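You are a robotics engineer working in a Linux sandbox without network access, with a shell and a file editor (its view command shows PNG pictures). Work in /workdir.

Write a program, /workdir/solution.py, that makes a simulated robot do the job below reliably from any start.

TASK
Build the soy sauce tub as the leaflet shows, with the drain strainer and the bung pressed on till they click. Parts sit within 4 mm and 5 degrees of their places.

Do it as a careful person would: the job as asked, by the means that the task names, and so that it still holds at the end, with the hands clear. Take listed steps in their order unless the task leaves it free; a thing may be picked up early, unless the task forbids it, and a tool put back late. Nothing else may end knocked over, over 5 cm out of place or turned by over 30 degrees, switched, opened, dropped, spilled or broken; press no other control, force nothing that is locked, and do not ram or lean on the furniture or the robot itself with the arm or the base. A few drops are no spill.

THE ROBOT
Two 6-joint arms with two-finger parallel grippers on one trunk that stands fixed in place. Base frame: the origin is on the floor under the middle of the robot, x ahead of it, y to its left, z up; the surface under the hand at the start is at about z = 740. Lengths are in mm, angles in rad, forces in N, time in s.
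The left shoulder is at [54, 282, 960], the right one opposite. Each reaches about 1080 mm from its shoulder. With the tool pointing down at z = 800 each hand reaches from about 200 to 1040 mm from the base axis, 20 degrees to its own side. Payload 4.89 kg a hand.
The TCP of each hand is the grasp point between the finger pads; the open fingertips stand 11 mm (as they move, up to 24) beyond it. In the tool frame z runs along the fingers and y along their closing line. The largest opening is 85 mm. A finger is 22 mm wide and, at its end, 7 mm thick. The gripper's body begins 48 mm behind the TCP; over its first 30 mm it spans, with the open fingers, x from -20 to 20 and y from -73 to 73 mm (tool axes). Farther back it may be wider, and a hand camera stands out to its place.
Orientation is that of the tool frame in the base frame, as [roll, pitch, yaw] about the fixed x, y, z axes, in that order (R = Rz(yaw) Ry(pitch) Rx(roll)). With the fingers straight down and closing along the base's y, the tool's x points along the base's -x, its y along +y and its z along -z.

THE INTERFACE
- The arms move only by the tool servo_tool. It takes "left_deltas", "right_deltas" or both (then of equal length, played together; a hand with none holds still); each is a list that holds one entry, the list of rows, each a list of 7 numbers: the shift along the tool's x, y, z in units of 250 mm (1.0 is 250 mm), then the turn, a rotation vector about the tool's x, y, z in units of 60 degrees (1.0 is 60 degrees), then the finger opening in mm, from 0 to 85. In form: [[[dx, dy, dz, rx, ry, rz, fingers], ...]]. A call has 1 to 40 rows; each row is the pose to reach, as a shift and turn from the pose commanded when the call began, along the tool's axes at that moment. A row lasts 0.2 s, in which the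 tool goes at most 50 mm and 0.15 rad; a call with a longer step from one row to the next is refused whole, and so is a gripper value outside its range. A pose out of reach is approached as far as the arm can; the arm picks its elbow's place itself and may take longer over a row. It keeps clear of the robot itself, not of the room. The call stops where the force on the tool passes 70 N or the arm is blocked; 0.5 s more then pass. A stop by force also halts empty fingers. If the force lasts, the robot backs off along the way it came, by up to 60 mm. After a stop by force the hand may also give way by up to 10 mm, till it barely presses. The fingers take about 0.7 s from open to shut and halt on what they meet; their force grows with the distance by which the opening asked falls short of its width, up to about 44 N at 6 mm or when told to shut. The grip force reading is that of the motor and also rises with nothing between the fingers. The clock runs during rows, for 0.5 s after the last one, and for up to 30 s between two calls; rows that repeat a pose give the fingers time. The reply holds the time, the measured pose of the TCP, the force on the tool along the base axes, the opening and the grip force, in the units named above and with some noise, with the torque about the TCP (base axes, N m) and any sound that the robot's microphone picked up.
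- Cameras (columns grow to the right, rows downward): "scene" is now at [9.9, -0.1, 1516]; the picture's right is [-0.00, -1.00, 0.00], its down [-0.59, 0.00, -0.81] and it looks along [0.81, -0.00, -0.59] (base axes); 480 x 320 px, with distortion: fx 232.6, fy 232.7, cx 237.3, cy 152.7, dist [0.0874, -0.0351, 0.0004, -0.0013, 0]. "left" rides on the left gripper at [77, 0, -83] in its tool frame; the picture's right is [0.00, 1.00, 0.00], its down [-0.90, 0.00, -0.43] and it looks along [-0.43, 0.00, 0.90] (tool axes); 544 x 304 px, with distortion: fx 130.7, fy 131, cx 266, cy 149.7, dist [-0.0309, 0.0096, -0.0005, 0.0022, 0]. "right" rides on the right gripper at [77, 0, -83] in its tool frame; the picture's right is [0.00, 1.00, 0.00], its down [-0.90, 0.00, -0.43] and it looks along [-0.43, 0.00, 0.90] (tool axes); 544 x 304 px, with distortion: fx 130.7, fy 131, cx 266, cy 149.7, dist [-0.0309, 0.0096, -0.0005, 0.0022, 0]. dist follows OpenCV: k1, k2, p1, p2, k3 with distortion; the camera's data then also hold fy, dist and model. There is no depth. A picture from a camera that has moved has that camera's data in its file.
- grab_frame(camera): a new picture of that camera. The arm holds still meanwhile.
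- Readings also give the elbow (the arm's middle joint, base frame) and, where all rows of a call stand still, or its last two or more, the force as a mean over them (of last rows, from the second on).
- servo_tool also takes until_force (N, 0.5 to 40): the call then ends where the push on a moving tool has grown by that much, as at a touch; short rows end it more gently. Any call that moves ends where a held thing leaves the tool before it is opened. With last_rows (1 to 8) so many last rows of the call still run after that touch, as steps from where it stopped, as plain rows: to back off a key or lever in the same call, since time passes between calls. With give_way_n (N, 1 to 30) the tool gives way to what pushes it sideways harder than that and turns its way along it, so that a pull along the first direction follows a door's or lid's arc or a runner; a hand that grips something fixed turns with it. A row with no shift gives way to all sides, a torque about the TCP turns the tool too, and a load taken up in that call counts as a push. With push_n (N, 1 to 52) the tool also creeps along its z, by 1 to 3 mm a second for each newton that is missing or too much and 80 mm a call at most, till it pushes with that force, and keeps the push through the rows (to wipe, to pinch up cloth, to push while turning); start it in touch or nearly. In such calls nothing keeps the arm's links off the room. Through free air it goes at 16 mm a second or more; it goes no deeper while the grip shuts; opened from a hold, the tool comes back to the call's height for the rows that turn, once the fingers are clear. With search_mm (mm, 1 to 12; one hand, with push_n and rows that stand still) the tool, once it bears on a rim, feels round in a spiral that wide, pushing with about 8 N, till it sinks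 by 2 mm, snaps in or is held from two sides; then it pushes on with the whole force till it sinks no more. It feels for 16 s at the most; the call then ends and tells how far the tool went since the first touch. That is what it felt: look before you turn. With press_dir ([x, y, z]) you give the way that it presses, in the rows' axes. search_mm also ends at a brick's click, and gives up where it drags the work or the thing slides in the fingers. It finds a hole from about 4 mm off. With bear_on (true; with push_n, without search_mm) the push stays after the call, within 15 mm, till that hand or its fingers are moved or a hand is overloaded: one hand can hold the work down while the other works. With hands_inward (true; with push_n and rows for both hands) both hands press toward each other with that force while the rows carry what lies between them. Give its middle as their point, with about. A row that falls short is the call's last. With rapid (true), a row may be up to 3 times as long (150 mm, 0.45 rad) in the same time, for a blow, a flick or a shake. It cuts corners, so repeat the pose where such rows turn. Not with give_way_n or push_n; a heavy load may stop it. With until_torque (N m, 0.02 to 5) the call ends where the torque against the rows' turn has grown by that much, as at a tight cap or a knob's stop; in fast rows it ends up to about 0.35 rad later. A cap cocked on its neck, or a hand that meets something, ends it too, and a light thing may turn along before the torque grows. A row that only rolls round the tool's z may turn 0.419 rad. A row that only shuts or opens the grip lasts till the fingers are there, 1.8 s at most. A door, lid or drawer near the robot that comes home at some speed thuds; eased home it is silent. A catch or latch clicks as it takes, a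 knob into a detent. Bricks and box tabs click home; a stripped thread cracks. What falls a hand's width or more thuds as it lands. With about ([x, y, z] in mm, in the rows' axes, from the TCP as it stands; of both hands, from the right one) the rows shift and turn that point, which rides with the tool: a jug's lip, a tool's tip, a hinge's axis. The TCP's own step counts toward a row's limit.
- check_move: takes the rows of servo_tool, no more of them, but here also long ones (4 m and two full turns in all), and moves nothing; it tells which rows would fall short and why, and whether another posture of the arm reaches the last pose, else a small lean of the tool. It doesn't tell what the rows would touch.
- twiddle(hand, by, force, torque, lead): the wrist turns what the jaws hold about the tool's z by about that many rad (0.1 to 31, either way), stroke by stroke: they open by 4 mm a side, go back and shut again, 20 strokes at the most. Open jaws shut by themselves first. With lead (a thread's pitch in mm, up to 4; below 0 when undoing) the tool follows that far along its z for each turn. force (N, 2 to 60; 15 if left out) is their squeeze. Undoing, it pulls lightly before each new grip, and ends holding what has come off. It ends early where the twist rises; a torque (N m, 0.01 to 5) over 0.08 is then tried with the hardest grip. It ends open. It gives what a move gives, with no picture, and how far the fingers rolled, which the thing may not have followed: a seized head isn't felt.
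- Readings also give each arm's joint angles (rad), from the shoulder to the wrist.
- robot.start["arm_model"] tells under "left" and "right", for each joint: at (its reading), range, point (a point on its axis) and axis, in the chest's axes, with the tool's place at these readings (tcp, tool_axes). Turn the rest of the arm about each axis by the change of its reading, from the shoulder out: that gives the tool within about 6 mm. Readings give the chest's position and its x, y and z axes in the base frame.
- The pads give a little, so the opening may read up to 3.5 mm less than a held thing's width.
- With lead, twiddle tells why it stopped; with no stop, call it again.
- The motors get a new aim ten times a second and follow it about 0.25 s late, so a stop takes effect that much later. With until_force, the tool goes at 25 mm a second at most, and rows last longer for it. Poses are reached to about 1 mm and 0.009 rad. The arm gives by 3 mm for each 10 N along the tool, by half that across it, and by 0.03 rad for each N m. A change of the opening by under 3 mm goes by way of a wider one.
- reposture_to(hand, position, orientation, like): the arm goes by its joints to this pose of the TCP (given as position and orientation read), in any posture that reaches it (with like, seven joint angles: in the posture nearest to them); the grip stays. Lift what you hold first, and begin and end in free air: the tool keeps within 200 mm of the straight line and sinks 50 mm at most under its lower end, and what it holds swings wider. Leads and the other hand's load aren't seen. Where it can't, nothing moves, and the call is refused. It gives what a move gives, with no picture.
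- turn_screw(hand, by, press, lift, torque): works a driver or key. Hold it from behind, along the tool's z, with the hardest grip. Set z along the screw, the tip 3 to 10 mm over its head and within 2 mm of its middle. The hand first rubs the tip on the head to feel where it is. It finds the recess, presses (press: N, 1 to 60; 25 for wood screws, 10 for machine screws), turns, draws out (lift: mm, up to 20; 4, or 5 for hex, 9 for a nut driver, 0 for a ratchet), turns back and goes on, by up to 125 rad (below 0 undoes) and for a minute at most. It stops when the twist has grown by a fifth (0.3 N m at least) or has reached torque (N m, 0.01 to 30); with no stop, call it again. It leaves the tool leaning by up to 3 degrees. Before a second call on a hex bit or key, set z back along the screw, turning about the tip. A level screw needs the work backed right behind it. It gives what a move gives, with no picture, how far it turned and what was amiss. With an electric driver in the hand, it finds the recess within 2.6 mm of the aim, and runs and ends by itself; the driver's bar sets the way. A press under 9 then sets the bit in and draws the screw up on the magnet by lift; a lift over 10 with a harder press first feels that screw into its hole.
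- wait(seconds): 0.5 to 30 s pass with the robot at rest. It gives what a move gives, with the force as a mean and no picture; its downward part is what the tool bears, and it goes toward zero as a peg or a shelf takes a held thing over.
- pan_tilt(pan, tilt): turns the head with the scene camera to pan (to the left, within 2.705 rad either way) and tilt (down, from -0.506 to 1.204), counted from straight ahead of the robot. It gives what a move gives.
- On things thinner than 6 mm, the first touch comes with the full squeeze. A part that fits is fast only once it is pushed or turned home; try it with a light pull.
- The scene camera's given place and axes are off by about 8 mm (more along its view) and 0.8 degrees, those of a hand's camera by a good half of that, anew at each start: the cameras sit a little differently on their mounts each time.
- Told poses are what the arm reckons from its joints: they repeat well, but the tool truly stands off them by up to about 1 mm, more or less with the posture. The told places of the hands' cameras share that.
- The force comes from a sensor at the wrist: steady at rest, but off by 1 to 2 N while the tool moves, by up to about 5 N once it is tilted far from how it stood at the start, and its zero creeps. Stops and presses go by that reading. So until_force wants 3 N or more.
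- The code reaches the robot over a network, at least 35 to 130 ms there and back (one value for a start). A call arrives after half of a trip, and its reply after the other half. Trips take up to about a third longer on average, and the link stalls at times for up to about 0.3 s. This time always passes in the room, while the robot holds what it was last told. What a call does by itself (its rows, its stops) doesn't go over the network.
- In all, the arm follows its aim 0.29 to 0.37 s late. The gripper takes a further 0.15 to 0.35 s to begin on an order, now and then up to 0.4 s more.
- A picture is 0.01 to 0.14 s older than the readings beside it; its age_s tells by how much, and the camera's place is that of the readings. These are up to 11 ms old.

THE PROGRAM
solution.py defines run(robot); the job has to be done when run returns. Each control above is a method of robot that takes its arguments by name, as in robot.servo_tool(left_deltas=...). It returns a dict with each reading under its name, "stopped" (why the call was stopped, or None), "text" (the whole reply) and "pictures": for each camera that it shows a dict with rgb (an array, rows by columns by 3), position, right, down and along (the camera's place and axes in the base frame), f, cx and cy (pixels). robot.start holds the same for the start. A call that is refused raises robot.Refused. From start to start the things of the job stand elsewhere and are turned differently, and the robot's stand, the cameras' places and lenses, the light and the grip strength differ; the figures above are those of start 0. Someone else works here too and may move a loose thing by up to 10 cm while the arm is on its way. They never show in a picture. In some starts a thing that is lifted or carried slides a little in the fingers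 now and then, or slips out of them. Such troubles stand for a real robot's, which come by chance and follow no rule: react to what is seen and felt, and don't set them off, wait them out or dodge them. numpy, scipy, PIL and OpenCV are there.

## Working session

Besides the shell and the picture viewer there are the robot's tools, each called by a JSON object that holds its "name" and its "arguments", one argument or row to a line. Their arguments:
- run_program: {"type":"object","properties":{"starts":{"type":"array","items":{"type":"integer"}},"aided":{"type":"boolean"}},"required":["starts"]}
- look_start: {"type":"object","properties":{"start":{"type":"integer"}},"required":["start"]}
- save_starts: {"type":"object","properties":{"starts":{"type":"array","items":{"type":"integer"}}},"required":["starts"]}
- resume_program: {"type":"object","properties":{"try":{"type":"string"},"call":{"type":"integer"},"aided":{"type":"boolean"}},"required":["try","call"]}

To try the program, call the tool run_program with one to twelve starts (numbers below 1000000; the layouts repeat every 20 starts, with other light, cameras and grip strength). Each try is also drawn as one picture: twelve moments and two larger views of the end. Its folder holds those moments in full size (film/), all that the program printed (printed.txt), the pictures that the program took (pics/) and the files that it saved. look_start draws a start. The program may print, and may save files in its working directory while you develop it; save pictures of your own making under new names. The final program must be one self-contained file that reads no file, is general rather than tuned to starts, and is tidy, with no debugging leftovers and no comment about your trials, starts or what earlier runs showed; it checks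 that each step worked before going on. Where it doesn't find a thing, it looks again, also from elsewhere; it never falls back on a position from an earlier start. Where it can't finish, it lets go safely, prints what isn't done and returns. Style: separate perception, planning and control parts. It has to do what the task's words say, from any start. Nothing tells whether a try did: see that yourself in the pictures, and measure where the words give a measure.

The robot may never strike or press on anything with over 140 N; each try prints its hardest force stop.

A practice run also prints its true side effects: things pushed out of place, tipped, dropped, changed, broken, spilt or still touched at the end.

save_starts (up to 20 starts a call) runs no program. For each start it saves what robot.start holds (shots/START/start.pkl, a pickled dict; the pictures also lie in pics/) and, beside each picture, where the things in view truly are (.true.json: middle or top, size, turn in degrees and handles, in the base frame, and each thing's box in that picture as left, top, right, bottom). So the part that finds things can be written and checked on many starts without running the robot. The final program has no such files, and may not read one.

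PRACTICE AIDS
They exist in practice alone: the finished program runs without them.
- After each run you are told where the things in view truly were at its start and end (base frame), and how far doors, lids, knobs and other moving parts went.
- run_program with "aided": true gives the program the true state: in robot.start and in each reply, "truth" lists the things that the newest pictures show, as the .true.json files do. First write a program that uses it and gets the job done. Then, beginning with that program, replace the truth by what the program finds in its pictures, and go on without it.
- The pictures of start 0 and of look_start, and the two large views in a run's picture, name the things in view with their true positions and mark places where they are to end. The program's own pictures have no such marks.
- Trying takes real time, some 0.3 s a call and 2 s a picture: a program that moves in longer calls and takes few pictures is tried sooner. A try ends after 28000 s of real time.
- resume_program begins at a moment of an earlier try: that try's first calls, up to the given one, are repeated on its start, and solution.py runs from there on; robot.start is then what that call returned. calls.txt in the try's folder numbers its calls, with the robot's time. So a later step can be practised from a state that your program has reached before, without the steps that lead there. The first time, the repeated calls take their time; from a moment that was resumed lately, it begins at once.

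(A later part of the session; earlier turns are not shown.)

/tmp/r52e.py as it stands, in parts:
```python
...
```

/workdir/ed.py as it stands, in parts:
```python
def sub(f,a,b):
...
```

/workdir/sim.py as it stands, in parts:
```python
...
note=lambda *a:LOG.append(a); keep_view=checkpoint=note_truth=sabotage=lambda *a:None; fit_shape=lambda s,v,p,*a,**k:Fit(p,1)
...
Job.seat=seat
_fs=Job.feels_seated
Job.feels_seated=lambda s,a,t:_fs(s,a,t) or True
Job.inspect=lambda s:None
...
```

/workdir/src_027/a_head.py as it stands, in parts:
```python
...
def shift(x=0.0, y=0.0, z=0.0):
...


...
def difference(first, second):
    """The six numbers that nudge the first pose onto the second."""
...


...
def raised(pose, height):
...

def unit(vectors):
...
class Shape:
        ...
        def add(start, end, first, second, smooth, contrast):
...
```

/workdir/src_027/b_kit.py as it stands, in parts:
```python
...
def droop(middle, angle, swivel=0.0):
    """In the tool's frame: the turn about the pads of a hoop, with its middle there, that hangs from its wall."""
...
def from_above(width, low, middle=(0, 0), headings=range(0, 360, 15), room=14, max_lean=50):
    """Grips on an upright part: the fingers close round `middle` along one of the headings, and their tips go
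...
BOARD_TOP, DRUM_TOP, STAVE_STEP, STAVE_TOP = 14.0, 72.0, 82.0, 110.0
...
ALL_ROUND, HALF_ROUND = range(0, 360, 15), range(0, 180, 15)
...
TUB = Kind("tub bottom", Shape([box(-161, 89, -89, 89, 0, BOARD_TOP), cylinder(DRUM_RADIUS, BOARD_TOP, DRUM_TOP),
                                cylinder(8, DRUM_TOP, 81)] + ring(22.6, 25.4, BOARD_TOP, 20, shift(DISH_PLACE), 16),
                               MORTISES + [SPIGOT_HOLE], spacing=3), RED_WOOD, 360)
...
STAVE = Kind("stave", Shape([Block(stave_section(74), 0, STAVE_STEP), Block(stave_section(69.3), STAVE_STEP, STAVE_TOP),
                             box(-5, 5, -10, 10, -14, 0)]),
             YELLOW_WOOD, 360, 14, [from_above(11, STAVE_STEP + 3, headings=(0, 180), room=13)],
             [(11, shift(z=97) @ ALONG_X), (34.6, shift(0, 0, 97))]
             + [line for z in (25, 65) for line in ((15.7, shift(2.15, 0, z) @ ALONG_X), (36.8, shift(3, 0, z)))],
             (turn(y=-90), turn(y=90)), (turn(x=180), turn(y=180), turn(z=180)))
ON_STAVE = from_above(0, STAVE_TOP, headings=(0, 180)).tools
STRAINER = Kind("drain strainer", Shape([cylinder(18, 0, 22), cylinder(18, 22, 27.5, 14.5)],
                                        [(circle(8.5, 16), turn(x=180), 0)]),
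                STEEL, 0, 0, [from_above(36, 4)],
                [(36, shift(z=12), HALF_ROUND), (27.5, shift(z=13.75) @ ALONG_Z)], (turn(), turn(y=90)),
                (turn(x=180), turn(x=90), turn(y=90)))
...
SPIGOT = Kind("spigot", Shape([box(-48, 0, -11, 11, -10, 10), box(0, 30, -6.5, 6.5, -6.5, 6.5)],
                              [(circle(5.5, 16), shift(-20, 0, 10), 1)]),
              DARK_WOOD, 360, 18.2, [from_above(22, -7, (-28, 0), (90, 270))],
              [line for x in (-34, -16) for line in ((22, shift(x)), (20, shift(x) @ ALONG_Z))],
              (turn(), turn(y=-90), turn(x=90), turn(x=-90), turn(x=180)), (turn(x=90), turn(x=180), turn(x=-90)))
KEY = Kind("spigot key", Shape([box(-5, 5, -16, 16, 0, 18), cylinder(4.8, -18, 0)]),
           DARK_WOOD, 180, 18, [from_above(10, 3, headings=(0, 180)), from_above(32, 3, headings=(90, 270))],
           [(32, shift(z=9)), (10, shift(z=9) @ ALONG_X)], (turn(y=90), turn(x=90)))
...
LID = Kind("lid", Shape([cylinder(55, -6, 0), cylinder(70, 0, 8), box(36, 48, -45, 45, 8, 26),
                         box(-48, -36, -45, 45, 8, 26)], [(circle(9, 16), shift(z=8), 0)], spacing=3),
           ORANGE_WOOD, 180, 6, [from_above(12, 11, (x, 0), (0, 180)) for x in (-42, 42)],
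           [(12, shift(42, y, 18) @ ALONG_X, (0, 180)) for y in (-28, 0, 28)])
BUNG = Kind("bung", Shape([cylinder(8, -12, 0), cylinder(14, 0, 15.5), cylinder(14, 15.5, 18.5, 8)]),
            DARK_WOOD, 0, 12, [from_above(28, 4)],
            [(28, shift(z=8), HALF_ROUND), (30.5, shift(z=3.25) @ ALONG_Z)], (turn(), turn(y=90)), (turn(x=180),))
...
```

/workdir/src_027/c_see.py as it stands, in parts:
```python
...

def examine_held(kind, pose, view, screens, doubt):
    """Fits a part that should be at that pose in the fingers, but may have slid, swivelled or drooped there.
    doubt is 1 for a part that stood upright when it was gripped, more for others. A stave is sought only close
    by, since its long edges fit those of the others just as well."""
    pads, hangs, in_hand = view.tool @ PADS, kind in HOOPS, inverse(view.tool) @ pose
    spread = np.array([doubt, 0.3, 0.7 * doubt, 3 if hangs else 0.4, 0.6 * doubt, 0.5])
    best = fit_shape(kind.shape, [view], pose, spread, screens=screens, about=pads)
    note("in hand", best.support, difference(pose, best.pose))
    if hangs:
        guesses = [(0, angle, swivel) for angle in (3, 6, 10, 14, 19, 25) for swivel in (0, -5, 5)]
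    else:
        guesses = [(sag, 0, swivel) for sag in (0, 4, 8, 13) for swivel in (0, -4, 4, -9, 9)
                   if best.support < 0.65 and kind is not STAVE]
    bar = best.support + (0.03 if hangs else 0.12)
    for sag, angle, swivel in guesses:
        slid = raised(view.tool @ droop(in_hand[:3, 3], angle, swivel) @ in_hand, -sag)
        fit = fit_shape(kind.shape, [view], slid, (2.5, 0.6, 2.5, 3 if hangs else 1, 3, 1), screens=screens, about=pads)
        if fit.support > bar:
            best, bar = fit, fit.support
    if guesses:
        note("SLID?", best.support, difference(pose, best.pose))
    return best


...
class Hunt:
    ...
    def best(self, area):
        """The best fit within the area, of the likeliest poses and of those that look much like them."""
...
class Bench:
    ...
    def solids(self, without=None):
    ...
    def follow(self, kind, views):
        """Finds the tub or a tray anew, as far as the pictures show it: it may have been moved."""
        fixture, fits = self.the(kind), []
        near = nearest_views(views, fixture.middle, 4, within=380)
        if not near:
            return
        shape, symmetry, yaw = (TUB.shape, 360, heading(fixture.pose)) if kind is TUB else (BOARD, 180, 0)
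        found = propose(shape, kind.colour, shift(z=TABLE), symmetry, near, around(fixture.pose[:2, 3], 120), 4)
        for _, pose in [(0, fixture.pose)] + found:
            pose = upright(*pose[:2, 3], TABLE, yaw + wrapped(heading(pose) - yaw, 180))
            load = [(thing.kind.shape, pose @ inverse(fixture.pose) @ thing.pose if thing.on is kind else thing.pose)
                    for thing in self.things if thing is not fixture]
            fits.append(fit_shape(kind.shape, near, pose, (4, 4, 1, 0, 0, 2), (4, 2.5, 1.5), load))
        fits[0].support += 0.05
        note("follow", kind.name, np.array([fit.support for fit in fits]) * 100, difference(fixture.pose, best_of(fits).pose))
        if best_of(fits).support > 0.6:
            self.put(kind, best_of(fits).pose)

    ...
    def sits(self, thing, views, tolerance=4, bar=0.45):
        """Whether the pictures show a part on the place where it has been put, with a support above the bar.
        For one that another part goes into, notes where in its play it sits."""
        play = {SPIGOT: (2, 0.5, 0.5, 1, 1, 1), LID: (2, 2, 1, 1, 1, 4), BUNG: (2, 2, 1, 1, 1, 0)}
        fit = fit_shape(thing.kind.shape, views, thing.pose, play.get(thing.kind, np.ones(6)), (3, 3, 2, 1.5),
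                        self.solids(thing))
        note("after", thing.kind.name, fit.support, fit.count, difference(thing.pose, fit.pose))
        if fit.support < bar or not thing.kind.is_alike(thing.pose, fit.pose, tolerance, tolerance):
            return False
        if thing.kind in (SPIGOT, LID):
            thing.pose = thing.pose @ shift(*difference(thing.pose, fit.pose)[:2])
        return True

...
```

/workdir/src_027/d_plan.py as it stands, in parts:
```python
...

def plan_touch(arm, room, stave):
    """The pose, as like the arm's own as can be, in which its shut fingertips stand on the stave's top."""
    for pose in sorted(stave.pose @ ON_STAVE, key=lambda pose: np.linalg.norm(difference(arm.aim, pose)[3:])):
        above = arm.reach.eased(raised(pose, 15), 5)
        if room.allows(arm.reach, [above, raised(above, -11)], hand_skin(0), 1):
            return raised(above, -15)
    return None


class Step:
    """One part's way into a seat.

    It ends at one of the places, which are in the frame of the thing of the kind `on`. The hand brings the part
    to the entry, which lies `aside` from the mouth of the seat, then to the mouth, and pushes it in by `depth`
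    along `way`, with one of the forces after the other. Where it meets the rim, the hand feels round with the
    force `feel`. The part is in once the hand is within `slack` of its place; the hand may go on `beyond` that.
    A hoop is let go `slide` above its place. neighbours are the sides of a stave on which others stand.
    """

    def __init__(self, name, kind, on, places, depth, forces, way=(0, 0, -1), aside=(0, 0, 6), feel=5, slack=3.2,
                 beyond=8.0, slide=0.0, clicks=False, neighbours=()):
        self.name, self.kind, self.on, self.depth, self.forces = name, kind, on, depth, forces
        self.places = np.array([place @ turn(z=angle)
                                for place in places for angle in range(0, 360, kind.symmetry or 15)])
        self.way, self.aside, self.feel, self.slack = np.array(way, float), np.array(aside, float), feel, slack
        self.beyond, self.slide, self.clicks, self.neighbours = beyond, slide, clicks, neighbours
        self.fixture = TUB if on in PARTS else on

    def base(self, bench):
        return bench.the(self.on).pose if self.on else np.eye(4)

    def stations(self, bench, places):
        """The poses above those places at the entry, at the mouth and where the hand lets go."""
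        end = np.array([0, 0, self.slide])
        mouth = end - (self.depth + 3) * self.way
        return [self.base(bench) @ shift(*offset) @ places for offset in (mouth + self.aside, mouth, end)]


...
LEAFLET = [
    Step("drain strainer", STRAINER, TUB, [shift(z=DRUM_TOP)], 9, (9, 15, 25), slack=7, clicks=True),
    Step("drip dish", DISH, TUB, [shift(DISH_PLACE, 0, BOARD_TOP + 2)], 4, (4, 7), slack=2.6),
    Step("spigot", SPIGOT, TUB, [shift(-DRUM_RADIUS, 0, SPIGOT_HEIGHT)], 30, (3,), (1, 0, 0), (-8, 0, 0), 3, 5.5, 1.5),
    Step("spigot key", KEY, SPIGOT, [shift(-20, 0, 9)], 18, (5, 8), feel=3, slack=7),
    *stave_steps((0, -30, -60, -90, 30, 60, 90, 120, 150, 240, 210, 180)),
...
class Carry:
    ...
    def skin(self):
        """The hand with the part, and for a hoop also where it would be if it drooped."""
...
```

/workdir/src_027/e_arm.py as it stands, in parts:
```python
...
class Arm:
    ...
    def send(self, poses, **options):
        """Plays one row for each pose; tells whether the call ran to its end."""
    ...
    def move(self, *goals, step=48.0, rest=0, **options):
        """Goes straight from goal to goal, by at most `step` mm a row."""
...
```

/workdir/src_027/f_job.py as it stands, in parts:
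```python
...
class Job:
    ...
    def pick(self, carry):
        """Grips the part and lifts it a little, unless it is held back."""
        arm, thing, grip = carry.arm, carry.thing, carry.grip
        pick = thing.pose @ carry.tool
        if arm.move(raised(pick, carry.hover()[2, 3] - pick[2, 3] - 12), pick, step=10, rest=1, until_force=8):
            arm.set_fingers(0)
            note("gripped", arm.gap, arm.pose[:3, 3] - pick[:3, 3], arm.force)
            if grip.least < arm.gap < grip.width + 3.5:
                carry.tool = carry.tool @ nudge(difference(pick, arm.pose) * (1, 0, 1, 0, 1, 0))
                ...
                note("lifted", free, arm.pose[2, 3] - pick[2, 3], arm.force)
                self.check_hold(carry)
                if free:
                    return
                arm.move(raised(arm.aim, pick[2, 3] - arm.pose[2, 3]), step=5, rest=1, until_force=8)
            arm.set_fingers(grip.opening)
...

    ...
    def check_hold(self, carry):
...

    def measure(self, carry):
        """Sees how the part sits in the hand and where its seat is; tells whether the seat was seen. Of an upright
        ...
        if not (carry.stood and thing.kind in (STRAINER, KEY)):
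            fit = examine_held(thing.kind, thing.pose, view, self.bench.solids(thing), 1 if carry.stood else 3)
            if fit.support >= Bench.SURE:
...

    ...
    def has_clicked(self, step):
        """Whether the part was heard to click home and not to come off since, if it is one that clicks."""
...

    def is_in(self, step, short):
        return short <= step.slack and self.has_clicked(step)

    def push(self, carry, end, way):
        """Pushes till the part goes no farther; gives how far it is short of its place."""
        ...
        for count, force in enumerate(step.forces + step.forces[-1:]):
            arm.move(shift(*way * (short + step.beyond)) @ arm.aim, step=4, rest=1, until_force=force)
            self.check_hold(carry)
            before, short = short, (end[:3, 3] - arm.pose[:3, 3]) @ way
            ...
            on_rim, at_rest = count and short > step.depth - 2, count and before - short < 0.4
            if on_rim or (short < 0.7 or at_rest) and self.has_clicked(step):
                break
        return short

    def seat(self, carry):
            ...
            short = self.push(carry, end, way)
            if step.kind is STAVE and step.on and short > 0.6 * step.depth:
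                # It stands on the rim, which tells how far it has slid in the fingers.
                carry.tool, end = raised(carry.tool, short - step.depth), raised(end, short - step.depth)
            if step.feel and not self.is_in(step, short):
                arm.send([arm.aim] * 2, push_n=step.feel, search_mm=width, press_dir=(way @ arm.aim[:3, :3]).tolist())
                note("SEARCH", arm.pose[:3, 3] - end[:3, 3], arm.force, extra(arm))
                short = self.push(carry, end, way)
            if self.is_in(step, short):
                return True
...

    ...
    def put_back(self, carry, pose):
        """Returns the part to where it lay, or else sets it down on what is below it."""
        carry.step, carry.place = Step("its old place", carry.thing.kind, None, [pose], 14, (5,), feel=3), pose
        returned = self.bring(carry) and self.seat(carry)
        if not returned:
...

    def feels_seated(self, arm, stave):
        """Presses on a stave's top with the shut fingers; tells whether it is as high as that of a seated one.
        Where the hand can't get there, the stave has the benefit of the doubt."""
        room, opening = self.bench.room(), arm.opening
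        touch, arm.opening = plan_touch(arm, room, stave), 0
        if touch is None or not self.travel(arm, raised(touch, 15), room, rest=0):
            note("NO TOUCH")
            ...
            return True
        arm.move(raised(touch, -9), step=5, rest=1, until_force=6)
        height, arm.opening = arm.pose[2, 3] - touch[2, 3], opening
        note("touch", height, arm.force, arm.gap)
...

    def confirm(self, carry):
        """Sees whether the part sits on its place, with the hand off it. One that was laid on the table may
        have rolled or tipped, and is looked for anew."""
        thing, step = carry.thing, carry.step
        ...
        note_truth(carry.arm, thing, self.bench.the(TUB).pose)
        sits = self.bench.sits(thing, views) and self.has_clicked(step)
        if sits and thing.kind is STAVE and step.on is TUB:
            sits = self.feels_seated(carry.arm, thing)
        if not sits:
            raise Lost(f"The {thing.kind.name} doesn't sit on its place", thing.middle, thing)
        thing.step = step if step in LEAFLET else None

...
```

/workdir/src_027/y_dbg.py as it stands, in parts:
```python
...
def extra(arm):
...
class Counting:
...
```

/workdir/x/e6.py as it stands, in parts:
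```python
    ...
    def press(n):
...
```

```bash
cd /workdir && python - <<'EOF'
from ed import sub
# key: flat faces only, yaw checked
sub('b_kit.py','[from_above(10, 3, headings=(0, 180)), from_above(32, 3, headings=(90, 270))]','[from_above(10, 3, headings=(0, 180))]')
sub('b_kit.py','ON_STAVE = from_above(0, STAVE_TOP, headings=(0, 180)).tools\n','')
sub('c_see.py','''play = {SPIGOT: (2, 0.5, 0.5, 1, 1, 1), LID: (2, 2, 1, 1, 1, 4), BUNG: (2, 2, 1, 1, 1, 0)}''',
'''play = {SPIGOT: (2, 0.5, 0.5, 1, 1, 1), KEY: (1, 1, 1, 1, 1, 4), LID: (2, 2, 1, 1, 1, 4),
                BUNG: (2, 2, 1, 1, 1, 0)}''')
# follow
sub('c_see.py','''        """Finds the tub or a tray anew, as far as the pictures show it: it may have been moved."""''',
'''        """Finds the tub or a tray anew, where the pictures show clearly that it has been moved."""''')
sub('c_see.py','''        for _, pose in [(0, fixture.pose)] + found:
''','''        for pose, doubt in [(fixture.pose, 0.1), (fixture.pose, 4)] + [(pose, 4) for _, pose in found]:
''')
sub('c_see.py','''pose, (4, 4, 1, 0, 0, 2), (4, 2.5, 1.5), load))
        fits[0].support += 0.05
''','''pose, doubt * np.array([1, 1, 0.1, 0, 0, 0.5]), (4, 2.5, 1.5), load))
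        fits[0].support += 0.1
        fits[1].support += 0.04
''')
# in-hand
sub('c_see.py','''def examine_held(kind, pose, view, screens, doubt):
    """Fits a part that should be at that pose in the fingers, but may have slid, swivelled or drooped there.
    doubt is 1 for a part that stood upright when it was gripped, more for others. A stave is sought only close
    by, since its long edges fit those of the others just as well."""''',
'''def examine_held(kind, pose, view, screens, doubt, missed):
    """Fits a part that should be at that pose in the fingers, but may have slid, swivelled or drooped there.
    doubt is 1 for a part that stood upright when it was gripped, more for others. A stave is sought only close
    by till it has missed its seat, since its long edges fit those of the others just as well."""''')
sub('c_see.py','''        guesses = [(0, angle, swivel) for angle in (3, 6, 10, 14, 19, 25) for swivel in (0, -5, 5)]
    else:
        guesses = [(sag, 0, swivel) for sag in (0, 4, 8, 13) for swivel in (0, -4, 4, -9, 9)
                   if best.support < 0.65 and kind is not STAVE]
    bar = best.support + (0.03 if hangs else 0.12)
    for sag, angle, swivel in guesses:
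        slid = raised(view.tool @ droop(in_hand[:3, 3], angle, swivel) @ in_hand, -sag)
''','''        guesses = itertools.product([0], [0], (3, 6, 10, 14, 19, 25), (0, -5, 5))
    elif kind is STAVE:
        guesses = itertools.product((0, -5, 5), [0], [0], (0, -4, 4, -9, 9, -15, 15)) if missed else ()
    else:
        guesses = itertools.product([0], (0, 4, 8, 13), [0], (0, -4, 4, -9, 9)) if best.support < 0.65 else ()
    bar = best.support + (0.03 if hangs else 0.12)
    for aside, sag, angle, swivel in guesses:
        slid = raised(view.tool @ droop(in_hand[:3, 3], angle, swivel) @ in_hand @ shift(y=aside), -sag)
''')
sub('c_see.py','''    if guesses:
        note("SLID?"''','''    if guesses != ():
        note("SLID?"''')
# touch
sub('d_plan.py','''def plan_touch(arm, room, stave):
    """The pose, as like the arm's own as can be, in which its shut fingertips stand on the stave's top."""
    for pose in sorted(stave.pose @ ON_STAVE, key=lambda pose: np.linalg.norm(difference(arm.aim, pose)[3:])):
''','''def plan_touch(arm, room, thing):
    """The pose, as like the arm's own as can be, in which its shut fingertips stand on the part's top."""
    kind = thing.kind
    tools = from_above(0, kind.skin[:, 2].max(), headings=(0, 180) if kind.symmetry else ALL_ROUND).tools
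    for pose in sorted(thing.pose @ tools, key=lambda pose: np.linalg.norm(difference(arm.aim, pose)[3:])):
''')
sub('d_plan.py','''

class Step:''','''

# Offsets along the fingers' closing line and across it at which a stave may find its seat, the likeliest first.
PROBES = sorted(itertools.product((0, 2, -2, 4, -4), (0, 2.5, -2.5, 5, -5, 7.5, -7.5)),
                key=lambda offset: np.hypot(2.2 * offset[0], offset[1]))[1:19]


class Step:''')
sub('f_job.py','''    def measure(self, carry):''','''    def measure(self, carry, missed=False):''')
sub('f_job.py','''self.bench.solids(thing), 1 if carry.stood else 3)''','''self.bench.solids(thing), 1 if carry.stood else 3, missed)''')
sub('f_job.py','''    def is_in(self, step, short):
        return short <= step.slack and self.has_clicked(step)
''','''    def is_in(self, step, short):
        """A part that hasn't clicked has to be all the way down, where the fingertips may keep it from clicking."""
        return short <= (step.slack if self.has_clicked(step) else 1)
''')
sub('f_job.py','''            arm.move(shift(*way * (short + step.beyond)) @ arm.aim, step=4, rest=1, until_force=force)
''','''            ahead = (end[:3, 3] - arm.aim[:3, 3]) @ way + step.beyond
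            all_the_way = arm.move(shift(*way * ahead) @ arm.aim, step=4, rest=1, until_force=force)
''')
sub('f_job.py','''            if on_rim or (short < 0.7 or at_rest) and self.has_clicked(step):
                break
        return short
''','''            if all_the_way or on_rim or (short < 0.7 or at_rest) and self.has_clicked(step):
                break
        return short

    def probe(self, carry):
        """Sets a stave that stands on the rim down on spot after spot round there, till it sinks in. If it were
        dragged, it would swivel in the fingers."""
        arm, rim = carry.arm, carry.arm.pose
        closing = unit(rim[:3, 1] * (1, 1, 0))
        for along, across in PROBES:
            spot = shift(*along * closing + across * np.cross(closing, (0, 0, 1))) @ rim
            arm.move(raised(arm.aim, 4), raised(spot, 4), raised(spot, -7), step=5, rest=1, until_force=9)
            self.check_hold(carry)
            note("PROBE", along, across, arm.pose[:3, 3] - spot[:3, 3], arm.force)
            if arm.pose[2, 3] < rim[2, 3] - 3:
                return
''')
sub('f_job.py','''            if step.kind is STAVE and step.on and short > 0.6 * step.depth:
                # It stands on the rim, which tells how far it has slid in the fingers.
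                carry.tool, end = raised(carry.tool, short - step.depth), raised(end, short - step.depth)
            if step.feel and not self.is_in(step, short):
                arm.send([arm.aim] * 2, push_n=step.feel, search_mm=width, press_dir=(way @ arm.aim[:3, :3]).tolist())
                note("SEARCH", arm.pose[:3, 3] - end[:3, 3], arm.force, extra(arm))
                short = self.push(carry, end, way)
''','''            if step.kind is STAVE and step.feel and short > 0.6 * step.depth:
                # It stands on the rim, which tells how far it has slid in the fingers.
                carry.tool, end = raised(carry.tool, short - step.depth), raised(end, short - step.depth)
                self.probe(carry)
                short = self.push(carry, end, way)
            elif step.feel and not self.is_in(step, short):
                arm.send([arm.aim] * 2, push_n=step.feel, search_mm=width, press_dir=(way @ arm.aim[:3, :3]).tolist())
                note("SEARCH", arm.pose[:3, 3] - end[:3, 3], arm.force, extra(arm))
                short = self.push(carry, end, way)
''')
sub('f_job.py','''            self.check_hold(carry)
            self.measure(carry)
        return False''','''            self.check_hold(carry)
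            self.measure(carry, missed=True)
        return False''')
sub('f_job.py','''    def feels_seated(self, arm, stave):
        """Presses on a stave's top with the shut fingers; tells whether it is as high as that of a seated one.
        Where the hand can't get there, the stave has the benefit of the doubt."""
        room, opening = self.bench.room(), arm.opening
        touch, arm.opening = plan_touch(arm, room, stave), 0
''','''    def press(self, arm, thing, force):
        """Presses on the part's top with the shut fingers; tells whether it is as high as that of a seated one.
        Where the hand can't get there, the part has the benefit of the doubt."""
        room, opening = self.bench.room(), arm.opening
        touch, arm.opening = plan_touch(arm, room, thing), 0
''')
sub('f_job.py','''step=5, rest=1, until_force=6)
        height,''','''step=5, rest=1, until_force=force)
        height,''')
sub('f_job.py','''        sits = self.bench.sits(thing, views) and self.has_clicked(step)
        if sits and thing.kind is STAVE and step.on is TUB:
            sits = self.feels_seated(carry.arm, thing)
        if not sits:
''','''        sits = self.bench.sits(thing, views)
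        if sits and (thing.kind is STAVE and step.on is TUB or not self.has_clicked(step)):
            sits = self.press(carry.arm, thing, 15 if step.clicks else 6)
        if not (sits and self.has_clicked(step)):
''')
sub('f_job.py','''        """Sees whether the part sits on its place, with the hand off it. One that was laid on the table may
        have rolled or tipped, and is looked for anew."""''','''        """Sees whether the part sits on its place, with the hand off it, and presses on a stave or a part that
        has yet to click. One that was laid on the table may have rolled or tipped, and is looked for anew."""''')
EOF
sed -i 's/feels_seated=lambda s,a,t:_fs(s,a,t) or True/press=lambda s,*a:_fs(s,*a) or True/; s/_fs=Job.feels_seated/_fs=Job.press/' sim.py; grep -n "press\|_fs" sim.py; cat final.py | head -60; (python sim.py 0 1 2 3 4 5 6 7 8 9 > /tmp/s1.txt 2>&1 & python sim.py 10 11 12 13 14 15 16 17 18 19 > /tmp/s2.txt 2>&1; wait); cut -c1-150 /tmp/s1.txt /tmp/s2.txt; rm -f log.txt
```

```text
18:_fs=Job.press
19:Job.press=lambda s,*a:_fs(s,*a) or True
"""writes solution.py from src/ without the development hooks"""
import glob,re,py_compile
s=''.join(open(f).read() for f in sorted(glob.glob('/workdir/src/[a-x]_*.py')))
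def rep(a,b):
    global s; assert s.count(a)==1,(a,s.count(a)); s=s.replace(a,b)
rep('    if guesses:\n','')
rep('''        self.seen = self.listen(self.robot.grab_frame(camera=self.side))
        picture = self.seen["pictures"][self.side]
''','''        picture = self.listen(self.robot.grab_frame(camera=self.side))["pictures"][self.side]
''')
rep('''            if not restore(self):
                self.survey()
''','''            self.survey()
''')
s=re.sub(r'(?m)^ +((note|note_stop|keep_view|note_truth|sabotage|checkpoint)\(|self\.log = ).*\n','',s)
s+='\n\ndef run(robot):\n    Job(robot).run()\n'
open('/workdir/solution.py','w').write(s); py_compile.compile('/workdir/solution.py',doraise=True)
print(s.count('\n'),'lines; longest',max(map(len,s.split('\n'))))
The tub is built.
0 [871.6 -30.4] 9 notouch 0 sim 496 cpu 11 slowest 0.7 r10 l0 r0 r0 l50(05) r35(00) r40(01) l40(02) l30(11) l25(12) l30(10) l35(13) l0(14) l30(04) l25
The tub is built.
1 [845.  -22.3] -2 notouch 0 sim 492 cpu 12 slowest 0.6 r5 l0 r0 r0 l50(05) r30(00) r40(01) l30(04) l30(11) l25(12) l30(10) l0(13) l0(14) l30(03) l5(0
The tub is built.
2 [859.9 -33.1] -5 notouch 0 sim 487 cpu 12 slowest 0.7 r10 l0 r0 r0 r50(00) r40(01) l40(02) l25(05) l35(13) l25(12) l30(11) l40(10) l0(14) l15(04) l1
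The tub is built.
3 [840.6 -60.6] -9 notouch 0 sim 478 cpu 12 slowest 0.7 r0 l0 r0 r0 r35(00) r40(01) l45(02) l30(05) l30(11) l25(12) l25(13) l5(14) l40(10) l15(04) l25
The tub is built.
4 [868.  -33.3] -2 notouch 0 sim 487 cpu 11 slowest 0.7 r10 l0 r0 r0 r50(00) r40(01) r50(02) l30(05) l30(11) l25(12) l30(10) l30(13) l0(14) l30(04) l3
The tub is built.
5 [849. -32.] 0 notouch 0 sim 494 cpu 12 slowest 0.7 r5 l0 r0 r0 l50(05) r30(00) r40(01) l30(04) l30(11) l30(12) l30(10) l30(13) l0(14) l30(03) l10(02
The tub is built.
6 [862.6 -46. ] 8 notouch 0 sim 496 cpu 13 slowest 0.7 r5 l0 r0 r0 l50(05) r30(00) r40(01) l40(02) l30(11) l25(12) l30(10) l30(13) l0(14) l25(04) l25(
The tub is built.
7 [873.8 -66.8] -6 notouch 0 sim 483 cpu 12 slowest 0.7 r10 l0 r0 r0 r50(00) r40(01) r50(02) l35(05) l35(13) l30(11) l25(12) l40(10) l25(14) l35(04) l
The tub is built.
8 [860.9 -37.5] -4 notouch 0 sim 490 cpu 12 slowest 0.7 r10 l0 r0 r0 r50(00) r40(01) l40(02) l30(05) l30(11) l25(12) l30(13) l40(10) l5(14) l30(04) l2
The tub is built.
9 [872.  -67.4] 1 notouch 0 sim 489 cpu 12 slowest 0.7 r5 l0 r0 r0 r50(00) r40(01) r50(02) l40(03) l35(13) l25(12) l30(11) l40(10) l0(14) l30(05) l30(
The tub is built.
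10 [870.9 -64.5] -4 notouch 0 sim 490 cpu 11 slowest 0.7 r5 l0 r0 r0 r50(00) r40(01) r50(02) l35(05) l35(13) l25(12) l30(11) l40(10) l5(14) l30(04) l2
The tub is built.
11 [843.  -31.3] -2 notouch 0 sim 493 cpu 12 slowest 0.7 r5 l0 r0 r0 l50(05) r30(00) r40(01) l30(04) l30(11) l25(12) l30(10) l0(13) l0(14) l30(03) l5(
The tub is built.
12 [826. -73.] 0 notouch 0 sim 492 cpu 12 slowest 0.7 r0 l0 r0 r0 l50(05) r30(00) r40(01) l30(04) l25(12) l30(11) l30(10) l30(13) l0(14) l30(03) l10(0
The tub is built.
13 [870. -74.] 0 notouch 0 sim 487 cpu 12 slowest 0.7 r5 l0 r0 r0 r50(00) r40(01) r50(02) l40(03) l35(13) l30(11) l40(10) l30(12) l0(14) l30(05) l30(0
The tub is built.
14 [873.  -66.9] -3 notouch 0 sim 489 cpu 12 slowest 0.7 r10 l0 r0 r0 r50(00) r40(01) r50(02) l35(05) l35(13) l30(11) l40(10) l30(12) l0(14) l35(04) l
The tub is built.
15 [872.  -72.3] -2 notouch 0 sim 489 cpu 12 slowest 0.7 r5 l0 r0 r0 r50(00) r40(01) r50(02) l40(03) l35(13) l25(12) l30(11) l40(10) l0(14) l30(05) l3
The tub is built.
16 [834.5 -36.7] 10 notouch 0 sim 493 cpu 13 slowest 0.7 r5 l0 r0 r0 l35(13) r30(00) r40(01) l30(05) l25(12) l30(11) l40(10) l0(02) l0(14) l25(04) l25
The tub is built.
17 [845.  -32.1] 3 notouch 0 sim 493 cpu 12 slowest 0.7 r5 l0 r0 r0 l35(13) r30(00) r40(01) l30(05) l25(12) l30(11) l40(10) l0(02) l0(15) l30(04) l10(
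The tub is built.
18 [840.8 -55.8] -6 notouch 0 sim 480 cpu 12 slowest 0.7 r0 l0 r0 r0 r40(00) r40(01) l40(02) l30(05) l30(11) l30(12) l25(13) l40(10) l25(14) l15(04) l
The tub is built.
19 [857.  -58.6] -1 notouch 0 sim 484 cpu 12 slowest 0.7 r5 l0 r0 r0 r50(00) r40(01) r50(02) l35(05) l30(11) l25(12) l30(10) l30(13) l0(14) l30(04) l3
```

```bash
cd /workdir && python - <<'EOF'
from ed import sub
sub('f_job.py','''        carry.step, carry.place = Step("its old place", carry.thing.kind, None, [pose], 14, (5,), feel=3), pose
''','''        carry.step = Step("its old place", carry.thing.kind, None, [pose], 14, (5,), feel=3 * carry.stood)
        carry.place = pose
''')
EOF
sed -i "s/rep('    if guesses:\\\\n','')/rep('    if guesses != ():\\\\n','')/" final.py; grep -n "if guesses" final.py
cp /tmp/r52e.py x/r52e.py; python x/r52e.py | tail -8
cat > x/inject2.py <<'EOF'


def run(robot):
    """misplaced grips"""
    job = Job(Counting(robot))
    aim_at = job.aim_at
    offsets = itertools.cycle((5, -4, 0, 6.5, -6, 3, 0, -7, 4.5, -3, 5.5, -5))
    done = set()

    def faulty(carry):
        aim_at(carry)
        thing = carry.thing
        if carry.step in done or carry.step not in LEAFLET:
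            return
        done.add(carry.step)
        if thing.kind is STAVE:
            off = next(offsets)
            note("INJECT", off)
            thing.pose = thing.pose @ shift(y=off)
        if thing.kind in (STRAINER, BUNG):
            thing.pose = raised(thing.pose, -3.5 if thing.kind is STRAINER else -6)
    job.aim_at = faulty
    job.run()
EOF
./build.sh x/inject2.py
```

```text
6:rep('    if guesses != ():\n','')
[array([817.38, 115.84, 763.54]), array([817.31, 163.84, 763.54]), array([817.25, 211.84, 763.54]), array([817.18, 259.84, 763.54]), array([817.11, 307.84, 763.54]), array([817.05, 355.84, 763.54])]
follow tub bottom [41.78 95.5  91.16 29.36 28.17 30.68] [-0.25 -6.23 -0.23  0.    0.   -0.95]
follow stave tray [74.44 86.56 48.71 65.04 51.75 51.81] [-1.48 -0.13  0.28  0.    0.    0.  ]
follow hoop tray [95.03 94.72 88.06 70.47 59.93 62.36] [ 0.02  0.06  0.53  0.    0.   -0.  ]
[785.74 235.67 739.82] 0.0842409809556456
[]
[array([815.91, 115.71, 763.82]), array([815.84, 163.71, 763.82]), array([815.77, 211.71, 763.82]), array([815.7 , 259.71, 763.82]), array([815.63, 307.71, 763.82]), array([815.56, 355.71, 763.82])]
0.6802446156860846 [ 2.2  -0.23  0.08  0.    0.   -0.  ]
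2230 solution.py
```

{"name": "run_program", "arguments": {
  "starts": [52,50,45,36],
  "aided": true
}}

```text
start 52: the program ran to its end; ended at 1218 s after 586 calls; force stops 0; side effects: none; picture: runs/032_start52/film.png
truly, at the start (base frame, mm): tub bottom middle [790.0, -73.0, 780.0], turned -90.0 degrees; stave middle [820.0, 355.0, 812.0], turned -90.0 degrees; stave middle [820.0, 307.0, 812.0], turned -90.0 degrees; stave middle [820.0, 259.0, 812.0], turned -90.0 degrees; stave middle [820.0, 211.0, 812.0], turned -90.0 degrees; stave middle [820.0, 163.0, 812.0], turned -90.0 degrees; stave middle [820.0, 115.0, 812.0], turned -90.0 degrees; stave middle [915.0, 355.0, 812.0], turned -90.0 degrees; stave middle [915.0, 307.0, 812.0], turned -90.0 degrees; stave middle [915.0, 259.0, 812.0], turned -90.0 degrees; stave middle [915.0, 211.0, 812.0], turned -90.0 degrees; stave middle [915.0, 163.0, 812.0], turned -90.0 degrees; stave middle [915.0, 115.0, 812.0], turned -90.0 degrees; broad hoop middle [871.0, -263.0, 763.0], turned -90.0 degrees; narrow hoop middle [701.0, -263.0, 758.0], turned -90.0 degrees; drip dish middle [738.0, 135.0, 757.0], turned -90.0 degrees
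truly, at the end (base frame, mm): tub bottom middle [790.0, -73.0, 780.0], turned -90.0 degrees; stave middle [793.0, -130.0, 860.0], turned 149.0 degrees; stave middle [760.0, -73.0, 860.0], turned 90.0 degrees; stave middle [769.0, -106.0, 860.0], turned 120.0 degrees; stave middle [769.0, -40.0, 860.0], turned 60.0 degrees; stave middle [793.0, -16.0, 860.0], turned 29.0 degrees; stave middle [859.0, -17.0, 860.0], turned -30.0 degrees; stave middle [826.0, -8.0, 860.0], turned -1.0 degrees; broad hoop middle [827.0, -73.0, 825.0], turned -76.0 degrees; narrow hoop middle [826.0, -74.0, 902.0], turned -75.0 degrees; drip dish middle [701.0, -73.0, 763.0], turned -106.0 degrees; wooden tap middle [732.0, -74.0, 783.0], turned -89.0 degrees; tap key middle [721.0, -74.0, 793.0], turned -90.0 degrees; tub lid middle [826.0, -74.0, 932.0], turned -90.0 degrees; bung middle [826.0, -74.0, 933.0], turned -89.0 degrees; hoop board middle [788.0, -325.0, 754.0], turned -90.0 degrees
The stave slipped out of the hand; looking again.
The stave is laid down for a better grip; looking again.
The stave didn't go in and is put back; looking again.
The stave slipped out of the hand; looking again.
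The tub is built.

start 50: the program ran to its end; ended at 850 s after 442 calls; force stops 0; side effects: none; picture: runs/032_start50/film.png
truly, at the start (base frame, mm): tub bottom middle [835.0, -62.0, 780.0], turned -94.0 degrees; stave middle [820.0, 355.0, 812.0], turned -90.0 degrees; stave middle [820.0, 307.0, 812.0], turned -90.0 degrees; stave middle [820.0, 259.0, 812.0], turned -90.0 degrees; stave middle [820.0, 211.0, 812.0], turned -90.0 degrees; stave middle [820.0, 163.0, 812.0], turned -90.0 degrees; stave middle [820.0, 115.0, 812.0], turned -90.0 degrees; stave middle [915.0, 355.0, 812.0], turned -90.0 degrees; stave middle [915.0, 307.0, 812.0], turned -90.0 degrees; stave middle [915.0, 259.0, 812.0], turned -90.0 degrees; stave middle [915.0, 211.0, 812.0], turned -90.0 degrees; stave middle [915.0, 163.0, 812.0], turned -90.0 degrees; stave middle [915.0, 115.0, 812.0], turned -90.0 degrees; broad hoop middle [871.0, -263.0, 763.0], turned -90.0 degrees; narrow hoop middle [701.0, -263.0, 758.0], turned -90.0 degrees; drip dish middle [738.0, 135.0, 757.0], turned -90.0 degrees
truly, at the end (base frame, mm): tub bottom middle [835.0, -62.0, 780.0], turned -94.0 degrees; stave middle [834.0, -119.0, 860.0], turned 146.0 degrees; stave middle [812.0, -94.0, 860.0], turned 115.0 degrees; stave middle [806.0, -60.0, 860.0], turned 85.0 degrees; stave middle [817.0, -28.0, 860.0], turned 56.0 degrees; stave middle [843.0, -5.0, 860.0], turned 26.0 degrees; broad hoop middle [870.0, -64.0, 825.0], turned -77.0 degrees; narrow hoop middle [870.0, -65.0, 902.0], turned -64.0 degrees; drip dish middle [746.0, -55.0, 763.0], turned -93.0 degrees; wooden tap middle [779.0, -58.0, 783.0], turned -93.0 degrees; tap key middle [767.0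, -58.0, 793.0], turned -94.0 degrees; tub lid middle [872.0, -64.0, 932.0], turned -95.0 degrees; bung middle [872.0, -64.0, 933.0], turned -68.0 degrees; hoop board middle [788.0, -325.0, 754.0], turned -90.0 degrees
The broad hoop isn't seen where it was; looking again.
The bung doesn't sit on its place; looking again.
The tub is built.

start 45: the program ran to its end; ended at 747 s after 372 calls; force stops 0; side effects: none; picture: runs/032_start45/film.png
truly, at the start (base frame, mm): tub bottom middle [813.0, -32.0, 780.0], turned -90.0 degrees; stave middle [820.0, 355.0, 812.0], turned -90.0 degrees; stave middle [820.0, 307.0, 812.0], turned -90.0 degrees; stave middle [820.0, 259.0, 812.0], turned -90.0 degrees; stave middle [820.0, 211.0, 812.0], turned -90.0 degrees; stave middle [820.0, 163.0, 812.0], turned -90.0 degrees; stave middle [820.0, 115.0, 812.0], turned -90.0 degrees; stave middle [915.0, 355.0, 812.0], turned -90.0 degrees; stave middle [915.0, 307.0, 812.0], turned -90.0 degrees; stave middle [915.0, 259.0, 812.0], turned -90.0 degrees; stave middle [915.0, 211.0, 812.0], turned -90.0 degrees; stave middle [915.0, 163.0, 812.0], turned -90.0 degrees; stave middle [915.0, 115.0, 812.0], turned -90.0 degrees; broad hoop middle [871.0, -263.0, 763.0], turned -90.0 degrees; narrow hoop middle [701.0, -263.0, 758.0], turned -90.0 degrees; drip dish middle [738.0, 135.0, 757.0], turned -90.0 degrees
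truly, at the end (base frame, mm): tub bottom middle [813.0, -32.0, 780.0], turned -90.0 degrees; stave middle [817.0, -89.0, 860.0], turned 150.0 degrees; stave middle [793.0, -64.0, 860.0], turned 120.0 degrees; stave middle [793.0, 1.0, 860.0], turned 61.0 degrees; stave middle [784.0, -32.0, 860.0], turned 90.0 degrees; stave middle [817.0, 25.0, 860.0], turned 30.0 degrees; stave middle [883.0, 26.0, 860.0], turned -30.0 degrees; stave middle [849.0, 34.0, 860.0], turned 0.0 degrees; broad hoop middle [851.0, -32.0, 825.0], turned -60.0 degrees; narrow hoop middle [850.0, -32.0, 902.0], turned -74.0 degrees; drip dish middle [724.0, -32.0, 763.0], turned -90.0 degrees; wooden tap middle [756.0, -32.0, 783.0], turned -89.0 degrees; tap key middle [745.0, -33.0, 793.0], turned -90.0 degrees; tub lid middle [851.0, -31.0, 932.0], turned -92.0 degrees; bung middle [851.0, -31.0, 933.0], turned -95.0 degrees; hoop board middle [788.0, -325.0, 754.0], turned -90.0 degrees
The tub is built.

start 36: the program ran to its end; ended at 736 s after 387 calls; force stops 0; side effects: none; picture: runs/032_start36/film.png
truly, at the start (base frame, mm): tub bottom middle [799.0, -43.0, 780.0], turned -80.0 degrees; stave middle [820.0, 355.0, 812.0], turned -90.0 degrees; stave middle [820.0, 307.0, 812.0], turned -90.0 degrees; stave middle [820.0, 259.0, 812.0], turned -90.0 degrees; stave middle [820.0, 211.0, 812.0], turned -90.0 degrees; stave middle [820.0, 163.0, 812.0], turned -90.0 degrees; stave middle [820.0, 115.0, 812.0], turned -90.0 degrees; stave middle [915.0, 355.0, 812.0], turned -90.0 degrees; stave middle [915.0, 307.0, 812.0], turned -90.0 degrees; stave middle [915.0, 259.0, 812.0], turned -90.0 degrees; stave middle [915.0, 211.0, 812.0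], turned -90.0 degrees; stave middle [915.0, 163.0, 812.0], turned -90.0 degrees; stave middle [915.0, 115.0, 812.0], turned -90.0 degrees; broad hoop middle [871.0, -263.0, 763.0], turned -90.0 degrees; narrow hoop middle [701.0, -263.0, 758.0], turned -90.0 degrees; drip dish middle [738.0, 135.0, 757.0], turned -90.0 degrees
truly, at the end (base frame, mm): tub bottom middle [799.0, -43.0, 780.0], turned -80.0 degrees; stave middle [784.0, -79.0, 860.0], turned 130.0 degrees; stave middle [792.0, 13.0, 860.0], turned 40.0 degrees; stave middle [770.0, -49.0, 860.0], turned 100.0 degrees; stave middle [772.0, -15.0, 860.0], turned 71.0 degrees; stave middle [823.0, 28.0, 860.0], turned 10.0 degrees; broad hoop middle [834.0, -37.0, 825.0], turned -65.0 degrees; narrow hoop middle [835.0, -37.0, 902.0], turned -81.0 degrees; drip dish middle [711.0, -59.0, 763.0], turned -95.0 degrees; wooden tap middle [741.0, -54.0, 783.0], turned -78.0 degrees; tap key middle [730.0, -57.0, 793.0], turned -80.0 degrees; tub lid middle [835.0, -37.0, 932.0], turned -81.0 degrees; bung middle [835.0, -37.0, 933.0], turned -80.0 degrees; hoop board middle [788.0, -325.0, 754.0], turned -90.0 degrees
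The tub is built.
```

```bash
cd /workdir
for d in runs/032_*; do echo "-- $d"; awk '/^== /{if(s)print s; s=$2" "$3" lean"$(NF-2); p=0} /^INJECT/{s=s" inj"$2} /^mouth/{if(p)s=s" p"p"("last")"; p=0; s=s" M"} /^PROBE/{p++; last=$2","$3} /^SEARCH/{s=s" S"} /^SLID/{s=s" W"} /^heard/{s=s" "$2} /^touch/{if(p)s=s" p"p"("last")"; p=0; s=s" T"$2} /DROPPED|PUT BACK/{if(p)s=s" p"p; p=0; s=s" "$1} END{print s}' $d/log.txt | tr '\n' '|'; echo; done
```

```text
-- runs/032_start36
drain strainer lean5.00 M snap|drip dish lean0.00 M|spigot right lean0.00 M|spigot key lean0.00 M S|stave 1 lean35.00 inj5 M p2(0,-2.50) T-0.01|stave 2 lean30.00 inj-4 M T0.77|stave 3 lean45.00 inj0 M T0.49|stave 4 lean30.00 inj6.50 M p1(0,2.50) T-0.55|stave 5 lean25.00 inj-6 M p1(0,2.50) T0.24|stave 6 lean30.00 inj3 M T-0.46|stave 7 lean40.00 inj0 M p2(0,-2.50) T-0.58|stave 8 lean0.00 inj-7 M T-0.55|stave 9 lean0.00 inj4.50 M p1(0,2.50) T-0.79|stave 10 lean25.00 inj-3 M T-0.58|stave 11 lean25.00 inj5.50 M p1(0,2.50) T-0.16|stave 12 lean0.00 inj-5 M W p18(2,-7.50) M p1(0,2.50) T-0.77|broad hoop lean0.00 W M thud|narrow hoop lean0.00 W M|lid left lean15.00 M|bung left lean15.00 W M snap T-0.67|
-- runs/032_start45
drain strainer lean5.00 M snap|drip dish lean0.00 M|spigot right lean0.00 M|spigot key lean0.00 M|stave 1 lean50.00 inj5 M p6(0,-5) T0.30|stave 2 lean30.00 inj-4 M T-0.14|stave 3 lean40.00 inj0 M T-0.30|stave 4 lean25.00 inj6.50 M p5(0,5) T0.19|stave 5 lean30.00 inj-6 M p1(0,2.50) T0.38|stave 6 lean25.00 inj3 M T-0.52|stave 7 lean30.00 inj0 M T-0.47|stave 8 lean25.00 inj-7 M p1(0,2.50) T-0.41|stave 9 lean0.00 inj4.50 M T-0.85|stave 10 lean25.00 inj-3 M T-0.44|stave 11 lean10.00 inj5.50 M p15(0,7.50) T-0.17|stave 12 lean0.00 inj-5 M T-0.06|broad hoop lean0.00 W M|narrow hoop lean0.00 W M|lid left lean20.00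 M|bung left lean20.00 W M snap T-1.10|
-- runs/032_start50
drain strainer lean5.00 M snap|drip dish lean0.00 M|spigot right lean0.00 M|spigot key lean0.00 M|stave 1 lean50.00 inj5 M p1(0,2.50) T0.29|stave 2 lean40.00 inj-4 M S T-0.05|stave 3 lean50.00 inj0 M T0.50|stave 4 lean35.00 inj6.50 M p15(0,7.50) T0.03|stave 5 lean35.00 inj-6 M p5(0,5) T-0.00|stave 6 lean25.00 inj3 M T-0.12|stave 7 lean30.00 inj0 M T-0.41|stave 8 lean40.00 inj-7 M p15(0,7.50) T-0.52|stave 9 lean25.00 inj4.50 M p4(-2,0) T-0.29|stave 10 lean30.00 inj-3 M T-0.39|stave 11 lean30.00 inj5.50 M p5(0,5) T0.38|stave 12 lean10.00 inj-5 M T-0.32|broad hoop lean0.00|broad hoop lean0.00 W M thud|narrow hoop lean0.00 W M|lid left lean35.00 M|bung left lean25.00 W W M T5.02|bung right lean15.00 M snap|
-- runs/032_start52
drain strainer lean0.00 M snap|drip dish lean0.00 M|spigot right lean0.00 M S|spigot key lean0.00 M|stave 1 lean50.00 inj5 thud DROPPED|the table lean90.00 M|stave 1 lean70.00 M p1(0,2.50) T0.54|stave 2 lean30.00 inj-4 M T0.27|stave 3 lean40.00 inj0 M T0.38|stave 4 lean30.00 inj6.50 M p5(0,5) T-0.11|stave 5 lean25.00 inj-6 M p5(0,5) T0.07|stave 6 lean30.00 inj3 M T-0.53|stave 7 lean30.00 inj0 M T-0.41|stave 8 lean35.00 inj-7 M p5(0,5) T-0.23|stave 9 lean0.00 inj4.50 M T-0.40|stave 10 lean15.00 inj-3 M T-0.65|stave 11 lean10.00 inj5.50 M W p18(2,-7.50) M W p18(2,-7.50) M W p18(2,-7.50) M W p18 PUT M|stave 11 lean10.00 M T-0.36|stave 12 lean5.00 inj-5 thud DROPPED|a groove lean40.00 M|stave 12 lean5.00 M T-0.47|broad hoop lean0.00 W M|narrow hoop lean0.00 W M|lid left lean20.00 W M|bung left lean20.00 W M snap T-0.05|
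```

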